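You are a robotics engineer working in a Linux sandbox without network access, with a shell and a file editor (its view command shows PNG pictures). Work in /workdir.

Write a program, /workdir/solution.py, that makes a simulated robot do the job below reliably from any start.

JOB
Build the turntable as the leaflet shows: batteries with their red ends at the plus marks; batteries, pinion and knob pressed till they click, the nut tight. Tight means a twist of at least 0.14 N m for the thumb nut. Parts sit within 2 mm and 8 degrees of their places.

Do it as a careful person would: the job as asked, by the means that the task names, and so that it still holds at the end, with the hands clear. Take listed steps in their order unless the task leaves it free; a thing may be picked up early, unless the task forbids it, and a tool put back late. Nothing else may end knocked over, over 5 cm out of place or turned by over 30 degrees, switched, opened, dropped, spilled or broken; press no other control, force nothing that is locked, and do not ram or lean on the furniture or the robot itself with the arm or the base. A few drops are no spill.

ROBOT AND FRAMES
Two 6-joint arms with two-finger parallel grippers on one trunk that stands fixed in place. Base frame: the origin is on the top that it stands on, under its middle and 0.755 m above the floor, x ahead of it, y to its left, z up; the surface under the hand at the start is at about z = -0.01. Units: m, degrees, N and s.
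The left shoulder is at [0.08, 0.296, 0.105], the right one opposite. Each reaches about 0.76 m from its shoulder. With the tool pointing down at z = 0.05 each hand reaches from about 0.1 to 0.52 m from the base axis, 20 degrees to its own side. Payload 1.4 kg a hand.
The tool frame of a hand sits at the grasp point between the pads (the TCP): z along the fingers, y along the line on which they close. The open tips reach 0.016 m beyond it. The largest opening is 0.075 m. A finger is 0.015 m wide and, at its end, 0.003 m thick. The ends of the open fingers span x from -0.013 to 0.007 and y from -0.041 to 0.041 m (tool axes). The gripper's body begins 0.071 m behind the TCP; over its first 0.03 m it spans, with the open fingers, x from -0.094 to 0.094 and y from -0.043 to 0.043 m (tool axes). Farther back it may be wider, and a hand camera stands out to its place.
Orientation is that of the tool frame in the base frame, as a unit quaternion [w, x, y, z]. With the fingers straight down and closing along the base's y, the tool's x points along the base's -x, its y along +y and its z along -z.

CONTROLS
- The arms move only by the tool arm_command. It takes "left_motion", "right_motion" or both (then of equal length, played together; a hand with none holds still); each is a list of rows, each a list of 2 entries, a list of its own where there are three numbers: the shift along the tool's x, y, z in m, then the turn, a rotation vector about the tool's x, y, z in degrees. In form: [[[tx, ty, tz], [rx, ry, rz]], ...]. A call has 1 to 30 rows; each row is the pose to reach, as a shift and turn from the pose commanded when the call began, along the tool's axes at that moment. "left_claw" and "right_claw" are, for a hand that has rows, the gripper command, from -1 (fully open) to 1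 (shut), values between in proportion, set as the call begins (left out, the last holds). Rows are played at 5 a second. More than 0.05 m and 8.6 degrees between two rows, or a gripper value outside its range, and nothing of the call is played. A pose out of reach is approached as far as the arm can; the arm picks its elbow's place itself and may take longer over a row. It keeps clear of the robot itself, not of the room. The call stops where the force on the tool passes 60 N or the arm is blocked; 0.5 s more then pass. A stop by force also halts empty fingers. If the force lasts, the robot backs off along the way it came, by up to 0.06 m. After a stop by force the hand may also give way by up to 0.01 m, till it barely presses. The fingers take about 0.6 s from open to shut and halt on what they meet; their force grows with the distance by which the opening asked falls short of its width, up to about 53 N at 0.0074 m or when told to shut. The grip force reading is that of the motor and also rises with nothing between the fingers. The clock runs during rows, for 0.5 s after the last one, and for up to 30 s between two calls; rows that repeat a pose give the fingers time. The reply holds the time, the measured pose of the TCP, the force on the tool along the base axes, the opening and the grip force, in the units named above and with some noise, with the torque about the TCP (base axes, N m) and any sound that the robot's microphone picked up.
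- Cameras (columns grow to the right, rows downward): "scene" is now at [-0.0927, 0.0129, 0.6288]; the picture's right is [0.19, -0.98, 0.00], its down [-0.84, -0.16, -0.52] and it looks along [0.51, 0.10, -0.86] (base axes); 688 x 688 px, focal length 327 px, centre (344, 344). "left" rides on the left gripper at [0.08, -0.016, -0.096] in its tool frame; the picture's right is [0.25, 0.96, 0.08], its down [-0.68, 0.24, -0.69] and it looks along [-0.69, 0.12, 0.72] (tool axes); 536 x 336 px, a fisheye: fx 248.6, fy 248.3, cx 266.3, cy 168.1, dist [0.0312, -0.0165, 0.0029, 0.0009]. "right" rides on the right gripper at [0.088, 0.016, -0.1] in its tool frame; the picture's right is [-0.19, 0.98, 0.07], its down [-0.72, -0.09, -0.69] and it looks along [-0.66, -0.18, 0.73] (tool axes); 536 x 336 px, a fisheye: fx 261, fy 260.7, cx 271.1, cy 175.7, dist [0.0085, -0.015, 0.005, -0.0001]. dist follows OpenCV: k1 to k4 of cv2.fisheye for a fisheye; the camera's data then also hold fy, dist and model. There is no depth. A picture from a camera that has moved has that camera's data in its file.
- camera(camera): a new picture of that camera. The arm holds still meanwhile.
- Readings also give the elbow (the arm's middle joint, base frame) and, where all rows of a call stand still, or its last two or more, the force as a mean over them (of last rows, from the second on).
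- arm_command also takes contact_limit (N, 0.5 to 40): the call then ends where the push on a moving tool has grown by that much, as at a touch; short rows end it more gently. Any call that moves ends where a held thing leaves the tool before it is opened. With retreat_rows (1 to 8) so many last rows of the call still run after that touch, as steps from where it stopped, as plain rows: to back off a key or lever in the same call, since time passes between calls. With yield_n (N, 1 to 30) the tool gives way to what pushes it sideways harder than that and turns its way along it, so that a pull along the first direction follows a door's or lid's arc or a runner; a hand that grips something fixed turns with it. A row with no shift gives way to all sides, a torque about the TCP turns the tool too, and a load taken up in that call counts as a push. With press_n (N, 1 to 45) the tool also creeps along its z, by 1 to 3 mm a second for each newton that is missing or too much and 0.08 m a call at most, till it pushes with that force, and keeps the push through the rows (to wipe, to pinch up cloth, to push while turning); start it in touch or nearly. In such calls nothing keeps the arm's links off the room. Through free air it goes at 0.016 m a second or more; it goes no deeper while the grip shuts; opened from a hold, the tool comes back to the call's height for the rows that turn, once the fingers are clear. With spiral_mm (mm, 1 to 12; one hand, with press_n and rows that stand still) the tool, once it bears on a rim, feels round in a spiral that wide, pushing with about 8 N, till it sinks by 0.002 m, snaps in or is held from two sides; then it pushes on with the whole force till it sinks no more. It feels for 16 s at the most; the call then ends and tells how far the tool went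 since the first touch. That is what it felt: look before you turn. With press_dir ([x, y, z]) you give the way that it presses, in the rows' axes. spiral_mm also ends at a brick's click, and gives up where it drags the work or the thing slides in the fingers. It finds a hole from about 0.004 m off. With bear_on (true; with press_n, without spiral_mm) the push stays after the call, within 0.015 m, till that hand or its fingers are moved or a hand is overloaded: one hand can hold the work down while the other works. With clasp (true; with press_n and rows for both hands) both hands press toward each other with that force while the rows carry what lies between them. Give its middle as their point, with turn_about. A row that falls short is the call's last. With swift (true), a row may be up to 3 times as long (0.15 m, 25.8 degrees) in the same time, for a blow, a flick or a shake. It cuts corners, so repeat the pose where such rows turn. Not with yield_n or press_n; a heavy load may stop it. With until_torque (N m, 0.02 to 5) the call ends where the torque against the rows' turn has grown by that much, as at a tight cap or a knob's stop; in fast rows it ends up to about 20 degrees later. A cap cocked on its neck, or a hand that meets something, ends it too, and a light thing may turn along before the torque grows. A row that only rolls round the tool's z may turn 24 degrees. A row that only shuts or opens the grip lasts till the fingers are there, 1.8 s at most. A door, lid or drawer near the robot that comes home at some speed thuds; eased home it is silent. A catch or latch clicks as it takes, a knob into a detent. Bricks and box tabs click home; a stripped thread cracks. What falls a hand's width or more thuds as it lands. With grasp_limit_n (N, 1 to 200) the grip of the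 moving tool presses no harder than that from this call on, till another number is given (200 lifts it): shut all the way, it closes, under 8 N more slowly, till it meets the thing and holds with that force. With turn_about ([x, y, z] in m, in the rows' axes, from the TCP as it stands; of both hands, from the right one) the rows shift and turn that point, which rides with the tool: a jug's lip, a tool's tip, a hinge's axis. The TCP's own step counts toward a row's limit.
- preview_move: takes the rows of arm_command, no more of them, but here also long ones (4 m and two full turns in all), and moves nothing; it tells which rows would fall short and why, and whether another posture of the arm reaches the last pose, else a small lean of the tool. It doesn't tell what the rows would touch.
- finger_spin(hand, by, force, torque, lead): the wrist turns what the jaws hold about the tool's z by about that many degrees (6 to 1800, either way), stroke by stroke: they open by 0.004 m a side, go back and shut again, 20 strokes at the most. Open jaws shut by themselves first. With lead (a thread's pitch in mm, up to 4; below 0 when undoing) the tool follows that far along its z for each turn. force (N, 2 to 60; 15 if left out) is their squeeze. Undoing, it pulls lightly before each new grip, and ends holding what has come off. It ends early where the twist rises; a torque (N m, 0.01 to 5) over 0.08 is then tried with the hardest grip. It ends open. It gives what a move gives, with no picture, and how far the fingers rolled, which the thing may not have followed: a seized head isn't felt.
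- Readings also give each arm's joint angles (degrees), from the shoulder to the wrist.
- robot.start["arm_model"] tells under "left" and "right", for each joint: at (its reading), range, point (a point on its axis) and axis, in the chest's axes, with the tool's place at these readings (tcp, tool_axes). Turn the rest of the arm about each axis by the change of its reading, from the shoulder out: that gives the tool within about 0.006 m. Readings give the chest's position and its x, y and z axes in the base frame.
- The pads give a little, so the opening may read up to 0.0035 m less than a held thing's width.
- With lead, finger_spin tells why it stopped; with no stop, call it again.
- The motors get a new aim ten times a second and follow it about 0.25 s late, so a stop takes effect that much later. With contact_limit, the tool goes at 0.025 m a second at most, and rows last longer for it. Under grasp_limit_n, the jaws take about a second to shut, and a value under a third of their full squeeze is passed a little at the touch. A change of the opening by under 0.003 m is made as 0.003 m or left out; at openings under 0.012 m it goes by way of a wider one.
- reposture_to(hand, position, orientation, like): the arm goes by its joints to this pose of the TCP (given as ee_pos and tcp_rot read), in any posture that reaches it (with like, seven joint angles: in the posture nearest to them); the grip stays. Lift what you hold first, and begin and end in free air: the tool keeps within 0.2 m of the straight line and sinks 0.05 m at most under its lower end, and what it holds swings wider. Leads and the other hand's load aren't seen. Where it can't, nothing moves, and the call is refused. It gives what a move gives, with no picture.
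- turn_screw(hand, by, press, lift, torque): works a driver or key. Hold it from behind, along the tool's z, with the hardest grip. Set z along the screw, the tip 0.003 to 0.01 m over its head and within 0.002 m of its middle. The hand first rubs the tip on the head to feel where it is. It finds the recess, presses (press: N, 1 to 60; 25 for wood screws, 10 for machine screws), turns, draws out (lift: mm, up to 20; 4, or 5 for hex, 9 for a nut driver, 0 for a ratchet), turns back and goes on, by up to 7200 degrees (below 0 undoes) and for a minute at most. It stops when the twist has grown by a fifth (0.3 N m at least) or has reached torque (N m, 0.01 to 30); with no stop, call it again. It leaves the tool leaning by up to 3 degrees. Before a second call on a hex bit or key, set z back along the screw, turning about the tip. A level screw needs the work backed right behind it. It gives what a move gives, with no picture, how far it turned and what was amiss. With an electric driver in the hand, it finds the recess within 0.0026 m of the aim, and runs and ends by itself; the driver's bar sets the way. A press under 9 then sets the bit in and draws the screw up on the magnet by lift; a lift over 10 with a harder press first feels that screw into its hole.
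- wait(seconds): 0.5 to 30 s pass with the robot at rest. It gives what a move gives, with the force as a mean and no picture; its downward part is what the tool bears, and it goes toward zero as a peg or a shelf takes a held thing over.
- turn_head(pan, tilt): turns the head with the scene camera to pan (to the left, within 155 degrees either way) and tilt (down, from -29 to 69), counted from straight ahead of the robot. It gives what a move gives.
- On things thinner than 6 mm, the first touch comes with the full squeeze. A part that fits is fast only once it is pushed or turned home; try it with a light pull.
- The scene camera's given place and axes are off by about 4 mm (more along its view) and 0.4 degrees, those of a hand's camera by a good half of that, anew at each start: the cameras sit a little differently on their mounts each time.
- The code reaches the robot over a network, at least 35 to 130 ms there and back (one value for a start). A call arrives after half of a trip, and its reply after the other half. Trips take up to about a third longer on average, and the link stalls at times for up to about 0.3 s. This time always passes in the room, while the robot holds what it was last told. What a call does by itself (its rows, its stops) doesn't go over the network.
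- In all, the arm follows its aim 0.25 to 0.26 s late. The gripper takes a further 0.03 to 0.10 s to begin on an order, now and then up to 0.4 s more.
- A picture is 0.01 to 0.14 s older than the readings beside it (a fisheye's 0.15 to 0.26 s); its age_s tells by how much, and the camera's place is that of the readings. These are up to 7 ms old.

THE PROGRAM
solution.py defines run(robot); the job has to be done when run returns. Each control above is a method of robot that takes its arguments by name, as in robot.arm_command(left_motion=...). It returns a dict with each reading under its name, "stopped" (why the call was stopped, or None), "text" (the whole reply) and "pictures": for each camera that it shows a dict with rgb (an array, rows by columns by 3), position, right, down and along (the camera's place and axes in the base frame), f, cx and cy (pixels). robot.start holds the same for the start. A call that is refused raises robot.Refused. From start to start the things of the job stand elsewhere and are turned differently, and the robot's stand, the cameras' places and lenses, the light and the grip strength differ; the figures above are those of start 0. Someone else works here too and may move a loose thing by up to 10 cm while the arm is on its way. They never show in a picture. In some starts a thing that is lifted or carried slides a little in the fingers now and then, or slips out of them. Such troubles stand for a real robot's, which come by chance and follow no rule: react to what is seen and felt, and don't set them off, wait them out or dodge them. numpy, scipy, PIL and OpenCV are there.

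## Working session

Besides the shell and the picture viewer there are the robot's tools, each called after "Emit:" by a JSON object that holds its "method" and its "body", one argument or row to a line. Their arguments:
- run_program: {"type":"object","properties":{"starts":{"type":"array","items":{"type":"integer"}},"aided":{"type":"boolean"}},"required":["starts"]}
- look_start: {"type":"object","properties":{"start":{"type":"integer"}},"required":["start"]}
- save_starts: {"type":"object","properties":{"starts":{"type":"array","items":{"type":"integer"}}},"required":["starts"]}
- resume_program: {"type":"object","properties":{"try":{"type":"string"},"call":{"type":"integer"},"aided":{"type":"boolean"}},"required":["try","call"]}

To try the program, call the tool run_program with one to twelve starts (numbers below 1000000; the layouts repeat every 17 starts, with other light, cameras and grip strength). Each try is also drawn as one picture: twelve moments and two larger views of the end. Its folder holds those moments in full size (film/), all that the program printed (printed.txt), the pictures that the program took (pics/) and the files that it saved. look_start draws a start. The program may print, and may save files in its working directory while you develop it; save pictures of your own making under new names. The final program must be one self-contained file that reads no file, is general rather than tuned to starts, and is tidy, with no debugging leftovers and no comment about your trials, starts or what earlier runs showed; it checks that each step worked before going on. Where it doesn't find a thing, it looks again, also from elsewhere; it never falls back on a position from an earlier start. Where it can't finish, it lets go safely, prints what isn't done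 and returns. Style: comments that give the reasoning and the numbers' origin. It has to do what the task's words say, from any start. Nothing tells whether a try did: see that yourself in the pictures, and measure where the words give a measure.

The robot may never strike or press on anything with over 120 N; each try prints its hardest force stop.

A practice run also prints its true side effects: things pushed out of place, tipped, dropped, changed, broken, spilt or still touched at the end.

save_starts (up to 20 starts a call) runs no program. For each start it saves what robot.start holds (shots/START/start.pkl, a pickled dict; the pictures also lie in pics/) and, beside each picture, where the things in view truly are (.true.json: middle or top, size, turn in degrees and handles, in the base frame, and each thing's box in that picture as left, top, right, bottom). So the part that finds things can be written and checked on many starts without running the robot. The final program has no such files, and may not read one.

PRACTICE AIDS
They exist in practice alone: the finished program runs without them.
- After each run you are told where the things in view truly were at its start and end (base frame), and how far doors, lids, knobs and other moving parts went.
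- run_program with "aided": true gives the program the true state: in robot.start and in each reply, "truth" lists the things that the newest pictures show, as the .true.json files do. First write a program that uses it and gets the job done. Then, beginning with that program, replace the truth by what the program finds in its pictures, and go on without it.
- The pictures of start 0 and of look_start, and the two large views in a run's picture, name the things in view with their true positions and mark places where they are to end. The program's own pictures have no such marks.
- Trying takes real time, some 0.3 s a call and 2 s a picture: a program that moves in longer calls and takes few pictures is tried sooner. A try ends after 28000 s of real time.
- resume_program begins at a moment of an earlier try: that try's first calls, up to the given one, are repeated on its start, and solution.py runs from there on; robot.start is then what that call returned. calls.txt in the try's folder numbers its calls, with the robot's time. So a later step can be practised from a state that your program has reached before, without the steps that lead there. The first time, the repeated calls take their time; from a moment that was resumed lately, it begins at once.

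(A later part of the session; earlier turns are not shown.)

View /tmp/a.png

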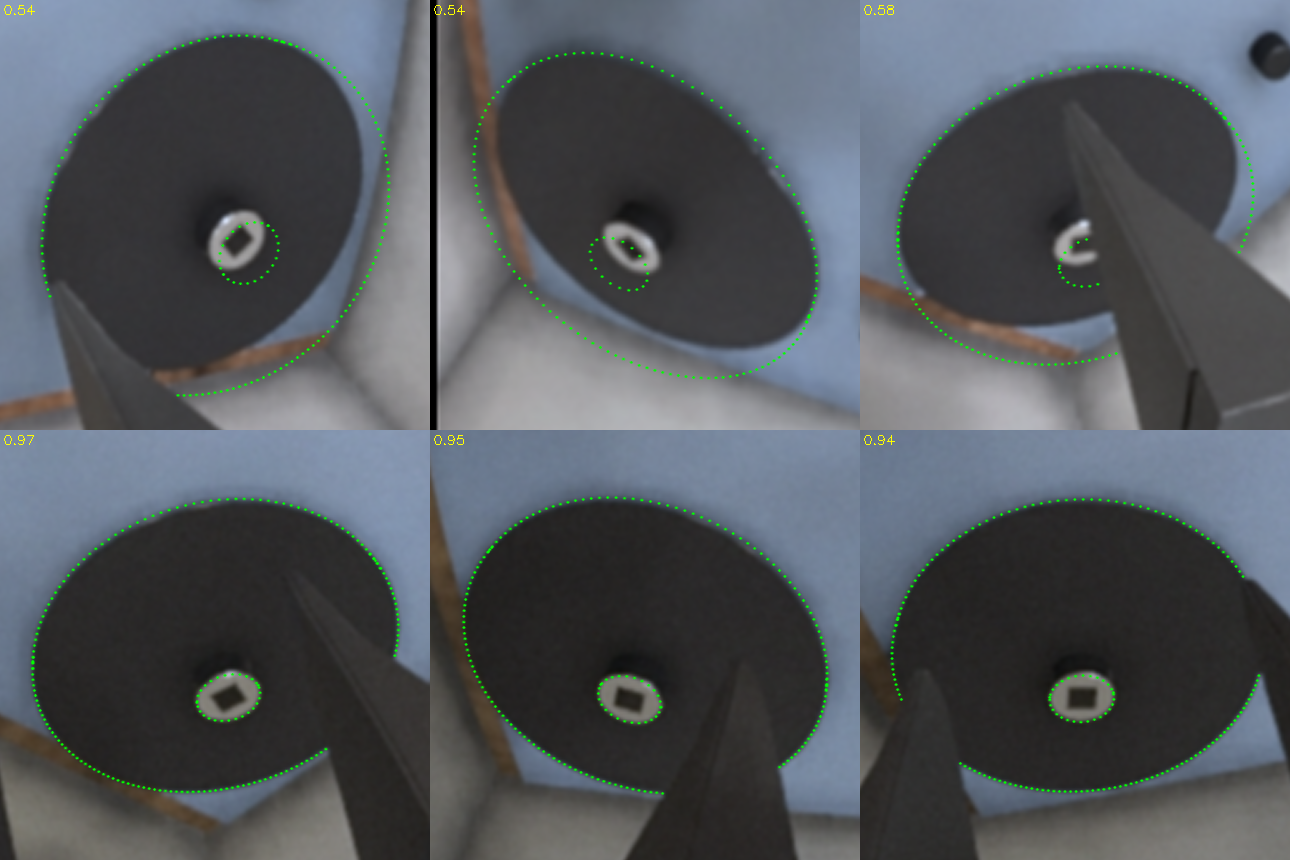

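```bash
cd /workdir && wc -l src/* && cat src/00_head* src/10_geom* src/20_solids* src/25_models*
```

```text
    17 src/00_head.py
    85 src/10_geom.py
   148 src/20_solids.py
   128 src/25_models.py
   206 src/30_picture.py
   119 src/40_linkage.py
    82 src/50_room.py
   168 src/55_space.py
   178 src/60_arm.py
   230 src/65_search.py
    85 src/70_calibrate.py
   150 src/75_survey.py
   173 src/80_plan.py
   116 src/85_handle.py
   226 src/90_assemble.py
    98 src/95_run.py
  2209 total
"""Builds the display turntable."""
import contextlib
import functools
import heapq
import itertools

import cv2
import numpy as np
from scipy.optimize import least_squares
from scipy.spatial import ConvexHull, KDTree
from scipy.spatial.transform import Rotation

cv2.setNumThreads(1)

MM = 0.001
UP = np.array([0.0, 0.0, 1.0])


# ----------------------------------------------------------------------------
# Poses are 4 x 4 matrices; lengths are in m and angles in degrees.
# ----------------------------------------------------------------------------

def shift(x=0.0, y=0.0, z=0.0):
    pose = np.eye(4)
    pose[:3, 3] = x, y, z
    return pose


def turn(x=0.0, y=0.0, z=0.0):
    """The turn by the rotation vector (x, y, z)."""
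    pose = np.eye(4)
    pose[:3, :3] = cv2.Rodrigues(np.radians([x, y, z], dtype=float))[0]
    return pose


def inverse(pose):
    out = np.eye(4)
    out[:3, :3] = pose[:3, :3].T
    out[:3, 3] = -pose[:3, 3] @ pose[:3, :3]
    return out


def apply(pose, points):
    return np.asarray(points) @ pose[:3, :3].T + pose[:3, 3]


def placed(pose, position):
    """The same orientation at another position."""
    out = pose.copy()
    out[:3, 3] = position
    return out


def about(point, rotation):
    """The rotation, made about a point instead of the origin."""
    return placed(rotation, point - apply(rotation, point))


def nudged(pose, step):
    """The pose shifted by step[:3] (mm) and turned by step[3:], in its own axes."""
    return pose @ placed(turn(*step[3:]), np.asarray(step[:3]) * MM)


def difference(pose, other):
    """The step for nudged() that leads from pose to other."""
    step = inverse(pose) @ other
    return np.r_[step[:3, 3] / MM, Rotation.from_matrix(step[:3, :3]).as_rotvec(degrees=True)]


def length(vectors):
    return np.sqrt(np.einsum("...i,...i", vectors, vectors))


def unit(vectors):
    return vectors / np.maximum(length(vectors), 1e-12)[..., None]


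def heading(vector):
    return np.degrees(np.arctan2(vector[1], vector[0]))


def angle_between(a, b):
    return np.degrees(np.arctan2(length(np.cross(a, b)), np.dot(a, b)))


def swing(a, b):
    """The shortest turn that takes direction a to direction b."""
    axis = np.cross(a, b)
    if length(axis) < 1e-9:
        axis = np.cross(a, [0.6, 0.8, 0.0])
    return turn(*unit(axis) * angle_between(a, b))


def wobble(deviations, pose):
    """The covariance of a step of this pose, if the outer frame takes steps with these standard deviations."""
    moves = np.array([100 * difference(pose, nudged(np.eye(4), step / 100) @ pose) for step in np.diag(deviations)])
    return moves.T @ moves


def spread(xy, z, tilt, spin, pose=np.eye(4), centre=(0, 0, 0)):
    """The same for steps along the outer axes, with the turns made about a point of the pose."""
    return wobble([xy, xy, z, tilt, tilt, spin], shift(*-apply(pose, centre)) @ pose)

# ----------------------------------------------------------------------------
# Solid models: tubes and convex blocks that can be ray-cast and outlined.
# ----------------------------------------------------------------------------

class Tube:
    """An upright cylinder, hollow if it has a bore. Sizes are given in mm. A lid is of bright metal."""

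    def __init__(self, radius, bottom, top, colour, at=(0, 0), bore=0, lid=None, outlined=True):
        self.radius, self.bore = radius * MM, bore * MM
        self.bottom, self.top = bottom * MM, top * MM
        self.centre = np.array([at[0], at[1], 0]) * MM
        self.low = self.centre + np.array([-radius, -radius, bottom]) * MM
        self.high = self.centre + np.array([radius, radius, top]) * MM
        self.outlined, self.mirrors = outlined, lid is not None
        # The light comes from above: walls are dimmer than tops, bores dimmer still.
        colour = np.array(colour, float)
        self.shades = np.array([0.8 * colour, colour if lid is None else lid, 0.55 * colour])

    def cast(self, eye, rays):
        """Distance to the first hit along each ray (inf for none) and the colour there."""
        eye = eye - self.centre
        a = np.maximum(rays[:, 0] ** 2 + rays[:, 1] ** 2, 1e-12)
        b = rays[:, :2] @ eye[:2]
        c = eye[:2] @ eye[:2]
        hits = np.full((3, len(rays)), np.inf)
        for face, radius, root in ((0, self.radius, -1), (2, self.bore, 1)):
            if radius:
                square = b * b - a * (c - radius ** 2)
                t = (root * np.sqrt(np.maximum(square, 0)) - b) / a
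                z = eye[2] + t * rays[:, 2]
                good = (square > 0) & (t > 0) & (z > self.bottom) & (z < self.top)
                hits[face, good] = t[good]
        if not self.bottom < eye[2] < self.top:
            t = (np.clip(eye[2], self.bottom, self.top) - eye[2]) / (rays[:, 2] + 1e-12)
            square = c + t * (2 * b + t * a)
            good = (t > 0) & (square < self.radius ** 2) & (square >= self.bore ** 2)
            hits[1, good] = t[good]
        return hits.min(0), self.shades[hits.argmin(0)]

    def outline(self, eye, spacing):
        """Points and tangents along the rims and the two silhouette lines."""
        points, tangents = [], []
        for radius in filter(None, (self.radius, self.bore)):
            ring = circle(6.3 * radius / spacing)
            for z in (self.bottom, self.top):
                points.append(self.centre + radius * ring + z * UP)
                tangents.append(np.cross(UP, ring))
        toward = (eye - self.centre)[:2]
        if length(toward) > 1.05 * self.radius:
            heights = self.bottom + fractions(self.top - self.bottom, spacing) * (self.top - self.bottom)
            for side in (-1, 1):
                at = np.arctan2(toward[1], toward[0]) + side * np.arccos(self.radius / length(toward))
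                foot = self.centre + self.radius * np.array([np.cos(at), np.sin(at), 0])
                points.append(foot + heights[:, None] * UP)
                tangents.append(np.tile(UP, (len(heights), 1)))
        return np.vstack(points), np.vstack(tangents)

    def skin(self, spacing):
        """Points all over the wall and the two ends."""
        rings = [(self.radius, z) for z in steps(self.bottom, self.top, spacing)]
        rings += [(r, z) for r in steps(self.bore, self.radius, spacing)[:-1] for z in (self.bottom, self.top)]
        return np.vstack([self.centre + r * circle(6.3 * r / spacing) + z * UP for r, z in rings])


class Block:
    """The convex hull of some corners, given in mm."""

    def __init__(self, corners, colour, outlined=True):
        self.corners = np.array(corners, float) * MM
        self.low, self.high = self.corners.min(0), self.corners.max(0)
        self.outlined, self.mirrors = outlined, False
        hull = ConvexHull(self.corners)
        self.planes = np.unique(hull.equations.round(7), axis=0)
        self.shades = np.outer(np.where(self.planes[:, 2] > 0.9, 1.0, 0.8), colour)
        # The bounding box's planes keep distances from coming out far too small beyond sharp edges.
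        self.bounds = np.r_[self.planes, np.c_[np.eye(3), -self.high], np.c_[-np.eye(3), self.low]]
        # Creases of under 20 degrees make no edge in a picture.
        self.edges = {tuple(sorted(set(hull.simplices[i]) & set(hull.simplices[j])))
                      for i, others in enumerate(hull.neighbors) for j in others
                      if hull.equations[i, :3] @ hull.equations[j, :3] < 0.94}

    def cast(self, eye, rays):
        rate = self.planes[:, :3] @ rays.T + 1e-12
        t = -(self.planes[:, :3] @ eye + self.planes[:, 3])[:, None] / rate
        entries = np.where(rate < 0, t, -np.inf)
        enter, leave = entries.max(0), np.where(rate > 0, t, np.inf).min(0)
        return np.where((enter < leave) & (enter > 0), enter, np.inf), self.shades[entries.argmax(0)]

    def outline(self, eye, spacing):
        points, tangents = [], []
        for i, j in sorted(self.edges):
            along = self.corners[j] - self.corners[i]
            points.append(self.corners[i] + fractions(length(along), spacing)[:, None] * along)
            tangents.append(np.tile(unit(along), (len(points[-1]), 1)))
        return np.vstack(points), np.vstack(tangents)

    def distance(self, points):
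        """How far points lie outside (below 0 inside); too small rather than too large."""
        return (self.bounds[:, :3] @ points.T + self.bounds[:, 3:]).max(0)

    def least_distance(self, points, cap):
        """The distance of the nearest of many points, if that is under the cap."""
        return self.distance(points).min(initial=cap)

    def skin(self, spacing):
        """Points all over the bounding box."""
        ticks = [steps(low, high, spacing) for low, high in zip(self.low, self.high)]
        points = np.array(list(itertools.product(*ticks)))
        return points[self.distance(points) > -1e-5]


def circle(count):
    around = np.linspace(0, 2 * np.pi, max(8, int(count)), endpoint=False)
    return np.c_[np.cos(around), np.sin(around), 0 * around]


def steps(low, high, spacing):
    return np.linspace(low, high, int(np.ceil((high - low) / spacing)) + 1)


def fractions(span, spacing):
    count = max(1, int(span / spacing))
    return (np.arange(count) + 0.5) / count


def box(xs, ys, zs, colour, outlined=True):
    return Block(list(itertools.product(xs, ys, zs)), colour, outlined)


def cast_rays(bodies, eye, rays):
    """Distance and colour (nan for none) of the first hit on a list of (solids, pose)."""
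    depth, colours = np.full(len(rays), np.inf), np.full((len(rays), 3), np.nan)
    axis = unit(rays.sum(0))
    fan = np.arccos((rays @ axis).min(initial=1))
    for solids, pose in bodies:
        local_eye, local_rays = apply(inverse(pose), eye), rays @ pose[:3, :3]
        # Solids whose bounding ball lies outside the fan of rays are skipped.
        low, high = np.array([(solid.low, solid.high) for solid in solids]).swapaxes(0, 1)
        toward = (low + high) / 2 - local_eye
        off_axis = np.arccos(np.clip(unit(toward) @ (axis @ pose[:3, :3]), -1, 1))
        in_fan = length(toward) * np.sin(np.clip(off_axis - fan, 0, np.pi / 2)) < length(high - low) / 2
        for solid in itertools.compress(solids, in_fan):
            distance, colour = solid.cast(local_eye, local_rays)
            nearer = distance < depth
            depth[nearer], colours[nearer] = distance[nearer], colour[nearer]
    return depth, colours



# ----------------------------------------------------------------------------
# The kit and the hand. Sizes (mm) and colours are measured from close-up pictures.
# ----------------------------------------------------------------------------

WHITE, STEEL, BLACK = (0.8, 0.8, 0.8), (0.5, 0.5, 0.5), (0.15, 0.15, 0.16)
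RED, YELLOW, BLUE = (0.74, 0.22, 0.2), (0.8, 0.62, 0.2), (0.22, 0.38, 0.72)
WOOD, BOARD_BLUE = (0.6, 0.45, 0.28), (0.47, 0.53, 0.62)
GREEN, BRASS, DARK_BRASS = (0.24, 0.5, 0.33), (0.62, 0.45, 0.12), (0.38, 0.26, 0.06)

# The housing's frame lies on its underside, below the spindle; the knob is at -x, -y.
FLOOR = 7
BAYS = (-26, -52, -78)
SOCKETS = ((66, 62), (66, -62), (-66, -62), (-66, 62))
MOTOR_AT, BLUE_AT, YELLOW_AT, KNOB_AT = (32.42, 50.63), (45.92, 27.25), (36, 0), (-84, -89)


def housing_solids(plus_sides=()):
    """The empty housing. plus_sides tells for each bay on which side in y its plus mark is."""
    solids = [box((-95, 95), (-100, 100), (0, FLOOR), WHITE, outlined=False),
              Tube(14.9, FLOOR, 15.5, BLACK, MOTOR_AT, bore=12.45),
              Tube(4.7, FLOOR, 29.3, BLUE, BLUE_AT), Tube(2, 29.3, 44, STEEL, BLUE_AT, outlined=False),
              Tube(4.7, FLOOR, 36, YELLOW, YELLOW_AT), Tube(2, 36, 51, STEEL, YELLOW_AT, outlined=False),
              Tube(6.65, FLOOR, 45.4, RED), Tube(3, 45.4, 86, STEEL, outlined=False),
              Tube(11.1, FLOOR, 42.7, WHITE, KNOB_AT), Tube(3, 42.7, 52, STEEL, KNOB_AT, outlined=False)]
    solids += [Tube(11, FLOOR, 22.2, WHITE, at, bore=8.65) for at in SOCKETS]
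    for side in (-1, 1):
        solids += [box((97.1 * side, 100 * side), (-95, 95), (4, 40.5), WHITE),
                   box((-90, 90), (102.1 * side, 105 * side), (4, 40.5), WHITE)]
    for x, plus in itertools.zip_longest(BAYS, plus_sides):
        solids.append(box((x - 5, x + 5), (-26, 26), (FLOOR, 9.9), BLACK))
        for side in (-1, 1):
            solids.append(box((x - 8.6, x + 8.6), (26.1 * side, 29.3 * side), (FLOOR, 22.1),
                              RED if side == plus else BLACK))
            solids += [box((x + 7.9 * jaw, x + 10.5 * jaw), (14.3 * side, 19.8 * side), (FLOOR, 17.8), BLACK)
                       for jaw in (-1, 1)]
    return solids


def platter_solids(z=0.0):
    return [Tube(97.6, z, z + 4.8, BLACK), Tube(16.1, z + 4.8, z + 22, BLACK, lid=STEEL)]


def finger_solids(width):
    """The fingers at this opening (mm) and their rail, in the tool frame."""
    solids = [box((-94, 7), (-48, 48), (-100, -60), BLACK, outlined=False)]
    for side in (-1, 1):
        tip, middle, root, back = (
            [(x, side * (width / 2 + y), z) for x in (x_min, 7.3) for y in (inner, outer)]
            for z, x_min, inner, outer in ((14.5, -5.1, -0.2, 2.5), (-12.1, -28.2, 0.6, 7.25),
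                                           (-48, -60.5, 3, 22.1), (-60, -94, 0, 25)))
        solids += [Block(tip + middle, BLACK), Block(middle + root, BLACK),
                   Block(root + back, BLACK, outlined=False)]
    return solids


class Kind:
    """A kind of part. Its frame lies in its underside, with z along its axis.

    It is gripped where it is this wide, with the fingertips at most `depth` below its top.
    """

    def __init__(self, name, solids, width=0, top=0, depth=0):
        self.name, self.solids = name, solids
        self.width, self.top, self.depth = width, top, depth
        self.skin = np.vstack([solid.skin(4 * MM) for solid in solids])
        self.radius, self.height = length(self.skin[:, :2]).max(), self.skin[:, 2].max()
        self.middle = UP * self.height / 2
        self.reach = length(self.skin - self.middle).max()
        self.rolls = self.height > 1.2 * self.radius  # it can lie on its side


HOUSING = Kind("housing", housing_solids())
BATTERY = Kind("battery", [Tube(6.9, 0, 34.2, GREEN), Tube(6.9, 34.2, 48.8, RED)], 14, 50, 25)
MOTOR = Kind("motor", [Tube(12, 0, 20.7, (0.45, 0.35, 0.25), lid=(0.7, 0.7, 0.75)), Tube(3.9, 20.7, 22.3, BRASS),
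                       Tube(1, 22.3, 32, STEEL, outlined=False)], 24, 20.7, 8)
PINION = Kind("pinion", [Tube(7.1, 0, 11.8, DARK_BRASS, bore=1.5, lid=BRASS)], 13, 12, 9)
BLUE_GEAR = Kind("blue gear", [Tube(20.4, 0, 4, BLUE), Tube(8, 4, 14, BLUE, bore=2)], 16, 14, 8)
YELLOW_GEAR = Kind("yellow gear", [Tube(21.8, 0, 4, YELLOW), Tube(8, 4, 14, YELLOW, bore=2)], 16, 14, 8)
RED_GEAR = Kind("red gear", [Tube(28.9, 0, 3.5, RED), Tube(11, 3.5, 8, RED), box((-7, 7), (-7, 7), (8, 17.5), RED),
                             Tube(3, 17.5, 17.55, (0.15, 0.03, 0.03))], 14, 17.5, 6.5)
POST = Kind("ball post", [Tube(7.85, 0, 39.7, BLACK), Tube(4.25, 39.7, 44, STEEL)], 16, 39.7, 16)
PLATTER = Kind("platter", platter_solids(), 32, 22, 14)
KNOB = Kind("speed knob", [Tube(10.1, 1, 15, BLACK)], 20, 16, 11)
NUT = Kind("thumb nut", [Tube(14.1, 0.8, 14.2, DARK_BRASS, lid=BRASS)], 28, 15, 10)


class Seat:
    """Where a part belongs in the housing (mm). Its foot, a point of its own frame, has to find the
    seat at the height `entry`, and may have to pass over the spindle's tip at `approach` before that."""

    def __init__(self, kind, at, height, entry, clicks=False, approach=0, posture=np.eye(4), foot=(0, 0, 0)):
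        self.kind, self.clicks, self.foot = kind, clicks, np.array(foot) * MM
        self.place, self.entry, self.approach = np.r_[at, height], entry, max(entry, approach)
        self.headroom = self.approach + 21 - height  # for the strokes with which the seat is sought
        self.pose = shift(*self.place * MM) @ posture @ shift(*-self.foot)


def leaflet_steps(plus_sides):
    """The seats in the leaflet's order. A battery's z points to its red end."""
    return [*(Seat(BATTERY, (x, 0), 16.9, 29, clicks=True, posture=turn(x=-90 * plus), foot=(0, 0, 25))
              for x, plus in zip(BAYS, plus_sides)),
            Seat(MOTOR, MOTOR_AT, 6, 15.5), Seat(PINION, MOTOR_AT, 29, 38, clicks=True),
            Seat(BLUE_GEAR, BLUE_AT, 29.3, 44.6), Seat(YELLOW_GEAR, YELLOW_AT, 36, 51.5),
            Seat(RED_GEAR, (0, 0), 45.4, 86), *(Seat(POST, at, 6.2, 22.2) for at in SOCKETS),
            Seat(PLATTER, (0, 0), 52.3, 63, approach=86), Seat(KNOB, KNOB_AT, 42, 54, clicks=True),
            Seat(NUT, (0, 0), 75.5, 86)]


# The kit lies on a blue board with a notch, low wooden holders and the leaflet's stand. The
# board's frame lies in the middle of its top. The room's walls begin just beyond its edges.
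BOARD = Kind("board", [*(Tube(15, 0, 9, WOOD, (-136.3, y), bore=9) for y in (203, 270, 337, 404)),
                       *(box((x - 2.5, x + 2.5), (-316.5, -292.5), (0, 5), WOOD)
                         for x in (113.4, 94.4, 52.4, 33.4, -9.6, -28.6))])
BOARD_THICKNESS, TABLE_EDGE, BACK_WALL, SIDE_WALLS = 9, -380, 183, 603
LEAFLET_FOOT = (-19, 153)
LEAFLET = np.array([(LEAFLET_FOOT[0] + 0.57 * z, LEAFLET_FOOT[1] + y, z)
                    for y in range(0, 431, 10) for z in range(0, 271, 10)]) * MM
# The robot's feet, in the base frame.
FEET = Kind("feet", [Tube(55, -10, 40, BLACK),
                     *(box((17, 104), (190 * side, 405 * side), (-10, 0), BLACK) for side in (-1, 1)),
                     *(box((24, 96), (198 * side, 398 * side), (0, 20), BLACK) for side in (-1, 1)),
                     *(Tube(35, 20, 60, BLACK, (60, 299 * side)) for side in (-1, 1))])


def board_covers(x, y):
    return (x > -175) & (abs(y) < 579) & ~((x < 74) & (-264 < y) & (y < -73))
```

```bash
cd /workdir && cat src/30_* src/40_* src/50_*
```

```text
# ----------------------------------------------------------------------------
# Pictures, and fitting a solid model to the edges in them.
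# ----------------------------------------------------------------------------

def likeness(colours, wanted, hue_spread=0.3, shade_spread=0.6):
    """From 1 for the same colour down to 0. The spreads are those of the colours' logarithms."""
    ratio = np.log((np.maximum(colours, 0) + 0.06) / (np.float32(wanted) + 0.06))
    shade = ratio @ np.full(3, 1 / 3, np.float32)
    return np.exp(-(shade / shade_spread) ** 2 - (length(ratio) ** 2 - 3 * shade ** 2) / hue_spread ** 2)


def edge_field(image):
    """Slopes as squared complex numbers: with its angle doubled, an edge is the same whichever side is brighter."""
    down, right = np.gradient(np.log(image + 0.1), axis=(0, 1))
    return ((right + 1j * down) ** 2).sum(-1)


class Picture:
    """A hand camera's picture with its lens, the camera's pose and the hand's (solids, pose)."""

    def __init__(self, data, pose, gains, hand):
        self.pose, self.eye, self.hand = pose, pose[:3, 3], hand
        self.smooth = cv2.GaussianBlur(np.float32(data["rgb"] * (gains / 255)), (0, 0), 0.7)
        self.focal = np.array([data["f"], data["fy"]])
        self.centre = np.array([data["cx"], data["cy"]])
        self.dist = np.r_[np.asarray(data["dist"])[::-1], 1.0]
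        self.size = np.array(self.smooth.shape[1::-1])

    def pixels(self, points):
        points = (points - self.eye) @ self.pose[:3, :3]
        off_axis = np.maximum(length(points[..., :2]), 1e-12)
        angle = np.arctan2(off_axis, points[..., 2])
        scale = angle * np.polyval(self.dist, angle * angle) / off_axis
        return points[..., :2] * scale[..., None] * self.focal + self.centre

    def rays(self, pixels):
        flat = (pixels - self.centre) / self.focal
        angle = radius = np.maximum(length(flat), 1e-12)
        for _ in range(5):
            angle = radius / np.polyval(self.dist, angle * angle)
        rays = np.concatenate([flat * (np.sin(angle) / radius)[..., None], np.cos(angle)[..., None]], -1)
        return rays @ self.pose[:3, :3].T

    def shows(self, pixels, margin=4):
        """Whether pixels lie in the frame and in the lens's image circle (radius 275 px)."""
        return (((pixels > margin) & (pixels < self.size - 1 - margin)).all(-1)
                & (length(pixels - self.centre) < 265 - margin))

    def clear(self):
        """An image that is 1 where the room shows, and 0 on and near the fingers."""
        pixels = np.mgrid[2:self.size[0]:4, 2:self.size[1]:4].T
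        depth, _ = cast_rays([self.hand], self.eye, self.rays(pixels).reshape(-1, 3))
        clear = np.isinf(depth).reshape(pixels.shape[:2]) & self.shows(pixels, 0)
        return cv2.resize(cv2.erode(np.float32(clear), None, borderValue=0), self.size)

    def standing_out(self):
        """An image that is near 1 where the colour differs from that of its surroundings."""
        small = np.uint8(255 * self.smooth[2::4, 2::4].clip(0, 1))
        return 1 - likeness(self.smooth, cv2.resize(cv2.medianBlur(small, 25), self.size) / np.float32(255), 0.2, 0.35)

    def roundness(self, radius):
        """An image that is high where edges run round a pixel at about this radius (px), whatever the colours."""
        edges = edge_field(self.smooth)
        edges /= abs(edges) + 0.02 ** 2
        y, x = np.mgrid[:2 * int(1.5 * radius) + 1, :2 * int(1.5 * radius) + 1] - int(1.5 * radius)
        ring = np.exp(-(6 * np.hypot(x, y) / radius - 6) ** 2 + 2j * np.arctan2(y, x))
        score = (cv2.filter2D(edges.real, -1, ring.real) + cv2.filter2D(edges.imag, -1, ring.imag)) / abs(ring).sum()
        return cv2.dilate(score.clip(0) ** 2, np.ones((7, 7)))

    def sample(self, pixels, image=None):
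        """The image at a two-dimensional array of pixels."""
        return cv2.remap(self.smooth if image is None else image, pixels.astype(np.float32), None,
                         cv2.INTER_CUBIC, borderMode=cv2.BORDER_REPLICATE)

    def colours_at(self, points):
        return self.sample(self.pixels(points)[None])[0]

    def sees(self, points):
        """Whether points lie in the frame, clear of the fingers."""
        return self.sample(self.pixels(points)[None], self.clear)[0] > 0.5


class Outline:
    """The visible edges of a body in a picture, with the colours expected on either side."""

    def __init__(self, picture, solids, pose, others=(), step_px=3.0):
        self.picture = picture
        eye = apply(inverse(pose), picture.eye)
        spacing = step_px * length(eye) / picture.focal[0]
        parts = [(*solid.outline(eye, spacing), solid.mirrors) for solid in solids if solid.outlined]
        points, tangents = (np.vstack([part[k] for part in parts]) for k in (0, 1))
        mirrors = np.concatenate([np.full(len(part[0]), part[2]) for part in parts])
        pixels = picture.pixels(apply(pose, points))
        along = picture.pixels(apply(pose, points + 0.1 * MM * tangents)) - pixels
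        normals = unit(along)[:, ::-1] * [1, -1]
        keep = picture.shows(pixels)
        points, pixels, normals, mirrors = points[keep], pixels[keep], normals[keep], mirrors[keep]

        # Rays just beside the edge tell whether it is hidden. Rays 2.2 px off tell
        # whether another edge lies so near that the blur would merge the two.
        offsets = np.array([-2.2, -0.2, 0.2, 2.2])
        rays = picture.rays(pixels + offsets[:, None, None] * normals)
        depth, colours = cast_rays([(solids, pose), *others], picture.eye, rays.reshape(-1, 3))
        depth, colours = depth.reshape(4, -1), colours.reshape(4, -1, 3)
        behind = np.minimum(depth[1], depth[2]) - length(apply(pose, points) - picture.eye)
        known = np.nan_to_num(colours, nan=5.0)
        changes = np.diff(known, axis=0)
        sizes = np.minimum(length(changes), 0.7)
        alike = (changes * changes[1]).sum(-1) > 0
        clutter = (sizes * np.where(alike, 2.0, 0.7))[[0, 2]].max(0)
        # A ray that grazes a steep wall meets it some millimetres before the edge.
        keep = (behind > -8 * MM) & (sizes[1] > 0.15) & (clutter < sizes[1])
        self.points, self.pixels, self.normals = points[keep], pixels[keep], normals[keep]
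        colours[:, mirrors] = np.nan  # bright metal may mirror anything from the dark hand to the lamp
        self.before, self.after = colours[1, keep], colours[2, keep]

    def strengths(self, reach):
        """How strongly the colour changes as expected, every half pixel along each normal."""
        offsets = np.arange(-reach - 2, reach + 2.25, 0.5)
        strip = self.picture.sample(self.pixels[:, None] + offsets[:, None] * self.normals[:, None])
        # Where the model doesn't know the background, the picture supplies it.
        before = np.where(np.isnan(self.before[:, None]), strip[:, :-8], self.before[:, None])
        after = np.where(np.isnan(self.after[:, None]), strip[:, 8:], self.after[:, None])
        slope = strip[:, 5:-3] - strip[:, 3:-5]
        agreement = (unit(slope) * unit(after - before)).sum(-1)
        return offsets[4:-4], length(slope) * np.clip(0.5 + agreement, 0, 1)

    def matches(self, reach):
        """The three strongest edges across each point: their offsets in px and strengths."""
        offsets, strength = self.strengths(reach)
        left, middle, right = strength[:, :-2], strength[:, 1:-1], strength[:, 2:]
        peaks = np.where((middle > left) & (middle >= right), middle, 0)
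        fine = offsets[1:-1] + 0.25 * (right - left) / np.maximum(2 * middle - left - right, 1e-6)
        best = np.argsort(-peaks, axis=1)[:, :3]
        return np.take_along_axis(fine, best, 1), np.take_along_axis(peaks, best, 1)

    def best_slide(self, reach, blur):
        """The shift, within reach px, that lays the outline on the strongest edges."""
        pixels = self.pixels.round().astype(int)
        low, high = pixels.min(0), pixels.max(0)
        crop = self.picture.sample(np.mgrid[low[0] - reach:high[0] + reach + 1, low[1] - reach:high[1] + reach + 1].T)
        down, right = np.gradient(cv2.GaussianBlur(crop, (0, 0), blur) * blur, axis=(0, 1))
        score = np.zeros((2 * reach + 1, 2 * reach + 1))
        for (u, v), normal, change in zip(pixels - low, self.normals, self.after - self.before):
            window = np.s_[v:v + 2 * reach + 1, u:u + 2 * reach + 1]
            slope = normal[0] * right[window] + normal[1] * down[window]
            score += np.tanh((length(slope) if np.isnan(change[0]) else slope @ change) / 0.08)
        return np.array(np.unravel_index(score.argmax(), score.shape))[::-1] - reach

    def moves(self, pose):
        """How far each point lies along its normal when the body has this pose (px)."""
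        return ((self.picture.pixels(apply(pose, self.points)) - self.pixels) * self.normals).sum(1)

    def jacobian(self, pose):
        here = self.moves(pose)
        return np.array([(self.moves(nudged(pose, 0.01 * axis)) - here) / 0.01 for axis in np.eye(6)]).T


class Fit:
    """A body's pose, fitted to the edges of one picture.

    doubt is the covariance of a pose (mm and degrees, as in nudged). support is
    the share of the outline's points that lie on an edge, and count their number.
    weakest is that share for the worst direction: a long shadow has sides, but no ends.
    """

    def __init__(self, picture, solids, guess, doubt, others=(), reaches=(8, 4, 2.5), start=None):
        self.pose = guess if start is None else start
        self.support, self.weakest, self.count, self.doubt = 0.0, 0.0, 0, doubt
        prior = np.linalg.inv(doubt)
        for reach in reaches:
            outline = Outline(picture, solids, self.pose, others)
            if len(outline.points) < 8:
                return
            found, strength = outline.matches(reach)
            # Slopes under 0.015 a pixel are grain; from 0.06 on an edge counts in full.
            trust = np.clip((strength - 0.015) / 0.045, 0, 1) * strength / (strength[:, :1] + 1e-6)
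            jacobian = outline.jacobian(self.pose)
            rows = np.arange(len(found))
            for scale in np.geomspace(reach / 2, max(0.5, reach / 6), 5):
                errors = found - outline.moves(self.pose)[:, None]
                likely = trust / (1 + (errors / scale) ** 2) ** 2
                error, weight = errors[rows, likely.argmax(1)], likely.max(1)
                # Neighbouring points err together, so each counts as if 2 * scale px off.
                weighted = jacobian.T * weight / (2 * scale) ** 2
                self.doubt = np.linalg.inv(weighted @ jacobian + prior)
                pull = weighted @ error + prior @ difference(self.pose, guess)
                self.pose = nudged(self.pose, self.doubt @ pull)
        on_edge = (trust * (abs(found - outline.moves(self.pose)[:, None]) < 1.0)).max(1)
        facing = (outline.normals @ circle(8)[:4, :2].T) ** 2 + 1e-6
        self.count, self.support = len(found), (on_edge > 0.15).mean()
        self.weakest = (on_edge @ facing / facing.sum(0)).min()


def slid(picture, solids, pose, others, reach, blur=1.4):
    """A coarse fit: the pose swung about the camera till the outline meets edges."""
    outline = Outline(picture, solids, pose, others, step_px=4.0)
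    if len(outline.points) < 8:
        return pose
    middle = np.median(outline.pixels, axis=0)
    before, after = picture.rays(middle), picture.rays(middle + outline.best_slide(reach, blur))
    return about(picture.eye, swing(before, after)) @ pose


# ----------------------------------------------------------------------------
# The arm's links, and the errors between its readings and where it truly is.
# ----------------------------------------------------------------------------

DOWN = turn(y=180)  # fingers straight down, closing along the base's y

# Link sizes as robot.start["arm_model"] gives them. The TCP lies 44 mm off the last axis.
UPPER_ARM = np.array([0, 0, 0.264])
FOREARM = np.array([0.245, 0, 0.060])
WRIST = np.array([0, 0, -0.074])
HAND = np.array([0.044, 0, 0.1662])
SHOULDER = np.array([0.02, 0, 0])
STIFFNESS = np.array([80, 80, 80, 10, 10, 10])  # N m per radian, measured by pressing on the table


class Linkage:
    """Kinematics of one arm. Joint angles are counted alike for both arms: the first,
    fifth and sixth from straight ahead, the others as the robot reads them."""

    # What may be wrong: six joint zeros (degrees), the sag of four joints (degrees per N m), the
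    # hand's seat (mm, degrees) and the foot's place (mm). Means and spreads are measured by camera.
    USUAL = np.r_[0, -0.9, 0, 0, 0, 0, 0.08, 0.05, 0.55, 0.1, 0, 0, -1.5, np.zeros(6)]
    SPREAD = np.r_[0.6, 0.7, 0.7, 2.2, 1.6, 2.5, 0.05, 0.07, 0.2, 0.5, 0.6, 0.6, 1.2, 0.25, 0.25, 0.25, 12, 6, 4]

    def __init__(self, side):
        self.base = np.array([0.06, 0.3 if side == "left" else -0.3, 0.105])
        self.errors = self.USUAL.copy()

    def frames(self, q):
        """Poses of the shoulder, the elbow, the wrist and the tool."""
        shoulder = shift(*self.base) @ turn(z=q[0]) @ shift(*SHOULDER)
        elbow = shoulder @ turn(y=q[1]) @ shift(*UPPER_ARM)
        wrist = elbow @ turn(y=q[2] - 90) @ shift(*FOREARM) @ turn(y=q[3] - 90)
        tool = wrist @ shift(*WRIST) @ turn(x=q[4]) @ turn(z=q[5]) @ DOWN @ shift(*HAND)
        return shoulder, elbow, wrist, tool

    def joints(self, tool):
        """The joint angles for a tool pose; out of reach, the elbow comes out straight."""
        centre = apply(tool, -HAND) - self.base
        swivel = heading(centre)
        back = turn(z=-swivel)
        m = (back @ tool @ DOWN)[:3, :3]
        pitch, roll, spin = np.degrees([np.arctan2(m[0, 2], m[2, 2]), -np.arcsin(np.clip(m[1, 2], -1, 1)),
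                                        np.arctan2(m[1, 0], m[1, 1])])
        wrist = apply(back, centre) - apply(turn(y=pitch), WRIST) - SHOULDER
        a, b = length(UPPER_ARM), length(FOREARM)
        bend = np.arccos(np.clip((wrist @ wrist - a * a - b * b) / (2 * a * b), -1, 1))
        lift = np.degrees(np.arctan2(wrist[0], wrist[2]) - np.arctan2(b * np.sin(bend), a + b * np.cos(bend)))
        elbow = np.degrees(bend + np.arctan2(FOREARM[2], FOREARM[0]))
        return np.array([swivel, lift, elbow, pitch - lift - elbow + 180, roll, spin])

    def yaw(self, tool):
        """The heading of an upright hand, counted on beyond half a turn."""
        return self.joints(tool)[[0, 5]].sum()

    def bones(self, tool):
        """Points along the arm's column, its upper arm, its forearm and its hand."""
        corners = [self.base * [1, 1, 0], *(frame[:3, 3] for frame in self.frames(self.joints(tool)))]
        return [np.linspace(a, b, 9) for a, b in zip(corners, corners[1:])]

    def upright(self, swivel, reach, height, yaw=0.0):
        """A pose with the fingers straight down, in polar coordinates round the arm's column."""
        return shift(*self.base[:2], height) @ turn(z=swivel) @ shift(reach) @ turn(z=yaw) @ DOWN

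    def sweep(self, start, end, pace=1.0):
        """Poses along a straight line in joint space; at full pace 35 mm or 8 degrees apart."""
        first, last = self.joints(start), self.joints(end)
        quarters = [self.frames(q)[3] for q in np.linspace(first, last, 5)]
        moves = np.array([difference(a, b) for a, b in zip(quarters, quarters[1:])])
        count = int(4 / pace * max(length(moves[:, :3]).max() / 35, length(moves[:, 3:]).max() / 8)) + 1
        return [self.frames(q)[3] for q in np.linspace(first, last, count + 1)[1:]]

    def slips(self, q, errors):
        """By how much the true joint angles exceed the readings q."""
        shoulder, elbow, wrist, tool = self.frames(q)
        flat = inverse(shoulder)
        elbow_x, wrist_x = (flat @ elbow)[0, 3], (flat @ wrist)[0, 3]
        hand = apply(flat @ tool, [-0.04, 0, -0.11])
        # Torques of rough weights: 12 N at the elbow, 10 N each at the wrist and the hand.
        torques = np.array([12 * elbow_x + 10 * (wrist_x + hand[0]), 10 * (wrist_x + hand[0] - 2 * elbow_x),
                            10 * (hand[0] - wrist_x), -10 * hand[1]])
        return errors[:6] + np.r_[0, errors[6:10] * torques, 0]

    def true_pose(self, reading, errors=None):
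        errors = self.errors if errors is None else errors
        q = self.joints(reading)
        return shift(*errors[16:] * MM) @ nudged(self.frames(q + self.slips(q, errors))[3], errors[10:16])

    def oddity(self, errors):
        """How unusual such errors are, in standard deviations. Straight ahead of the
        shoulder, the readings are set to give the fingertips' place within about 2 mm."""
        home = placed(DOWN, self.base + [0.24, 0, -0.055])
        return np.r_[(errors - self.USUAL) / self.SPREAD, difference(home, self.true_pose(home, errors))[:3] / 2]

    def reading(self, true_pose):
        """The reading at which the tool truly has this pose."""
        q = self.joints(shift(*-self.errors[16:] * MM) @ true_pose @ inverse(nudged(np.eye(4), self.errors[10:16])))
        return self.frames(q - self.slips(q - self.slips(q, self.errors), self.errors))[3]

    def slack(self, true_pose):
        """Degrees left to the nearest joint limit; the elbow is also kept from straightening."""
        q = self.joints(shift(*-self.errors[16:] * MM) @ true_pose) - self.errors[:6]
        return min(*(q - (-145, -60, 28, -86.5, -86, -116)), *((145, 115, 165, 86.5, 86, 116) - q))

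    def raised(self, tool, height):
        """The pose this much (mm) higher. Far out, the hand has to lean outward to get there.
        Close to its column it has to move outward, as soon as the fingers are clear of a part."""
        outward = (tool[:3, 3] - self.base) * [1, 1, 0]
        escape = np.clip(0.115 - length(outward), 0, 0.7 * max(0, height - 15) * MM)
        pose, axis = shift(*escape * unit(outward) + height * MM * UP) @ tool, unit(np.cross(outward, UP))
        leaning = [about(pose[:3, 3], turn(*axis * lean)) @ pose for lean in range(0, 31)]
        return next((each for each in leaning if self.slack(each) > min(2, self.slack(tool) - 1)), pose)

    def pushing(self, aim, tool, point, force):
        """The command, instead of this aim, at which a blocked tool pushes its point with this force."""
        q = self.joints(tool)
        levers = [apply(self.frames(q + 0.01 * axis)[3], point) - apply(tool, point) for axis in np.eye(6)]
        return self.frames(self.joints(aim) + np.degrees(np.array(levers) / np.radians(0.01) @ force / STIFFNESS))[3]


# ----------------------------------------------------------------------------
# What is known of the room.
# ----------------------------------------------------------------------------

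class Trouble(Exception):
    """A step didn't work."""


class Missing(Trouble):
    """A part has to be looked for again."""

    def __init__(self, part, what="isn't where it was"):
        super().__init__(f"the {part.kind.name} {what}")
        self.part = part


class Part:
    """A part that has been seen."""

    def __init__(self, kind, pose):
        self.kind, self.pose = kind, pose
        self.seat = None  # its pose in the housing's frame, once it is built in

    @property
    def middle(self):
        return apply(self.pose, self.kind.middle)

    def spread(self, xy, z, tilt, spin):
        return spread(xy, z, tilt, spin, self.pose, self.kind.middle)


class Room:
    def __init__(self):
        self.board = Part(BOARD, np.eye(4))
        self.housing = None
        self.parts = [self.board, Part(FEET, np.eye(4))]  # the housing will be one of them, too
        self.missed = []  # places where a part was thought to be, and wasn't

    @property
    def level(self):
        return self.board.pose[2, 3]

    def on_board(self, points):
        """Points' x and y in the board's frame, in mm."""
        return np.moveaxis(apply(inverse(self.board.pose), points), -1, 0)[:2] / MM

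    def ground(self, points):
        """The height of the board or the bare table below these points."""
        return self.level - BOARD_THICKNESS * MM * ~board_covers(*self.on_board(points))

    def is_flat_under(self, part):
        return np.ptp(self.ground(part.middle + part.kind.reach * circle(12))) == 0

    def wall_gaps(self, points):
        x, y = self.on_board(points)
        return np.minimum(BACK_WALL - x, SIDE_WALLS - abs(y)) * MM

    def is_open(self, points):
        """Whether a part can lie there: on the table, within the walls, and not under the leaflet."""
        x, y = self.on_board(points)
        return (x > TABLE_EDGE) & (self.wall_gaps(points) > 0) & ((x < LEAFLET_FOOT[0]) | (y < LEAFLET_FOOT[1]))

    def place(self, part, pose):
        part.pose = pose
        for other in self.parts:
            if other.seat is not None:
                other.pose = self.housing.pose @ other.seat

    def loose(self, kind):
        return [part for part in self.parts if part.kind is kind and part.seat is None]

    def beside(self, part):
        """Solids and poses of the other parts, which may hide this one or stand behind it."""
        return [(other.kind.solids, other.pose) for other in self.parts if other is not part
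                and length(part.middle - other.middle) < part.kind.reach + other.kind.reach + 0.05]

    def points(self, without=None):
        """Points on everything that stands on the table."""
        return np.vstack([apply(self.board.pose, LEAFLET),
                          *(apply(part.pose, part.kind.skin) for part in self.parts if part is not without)])
```

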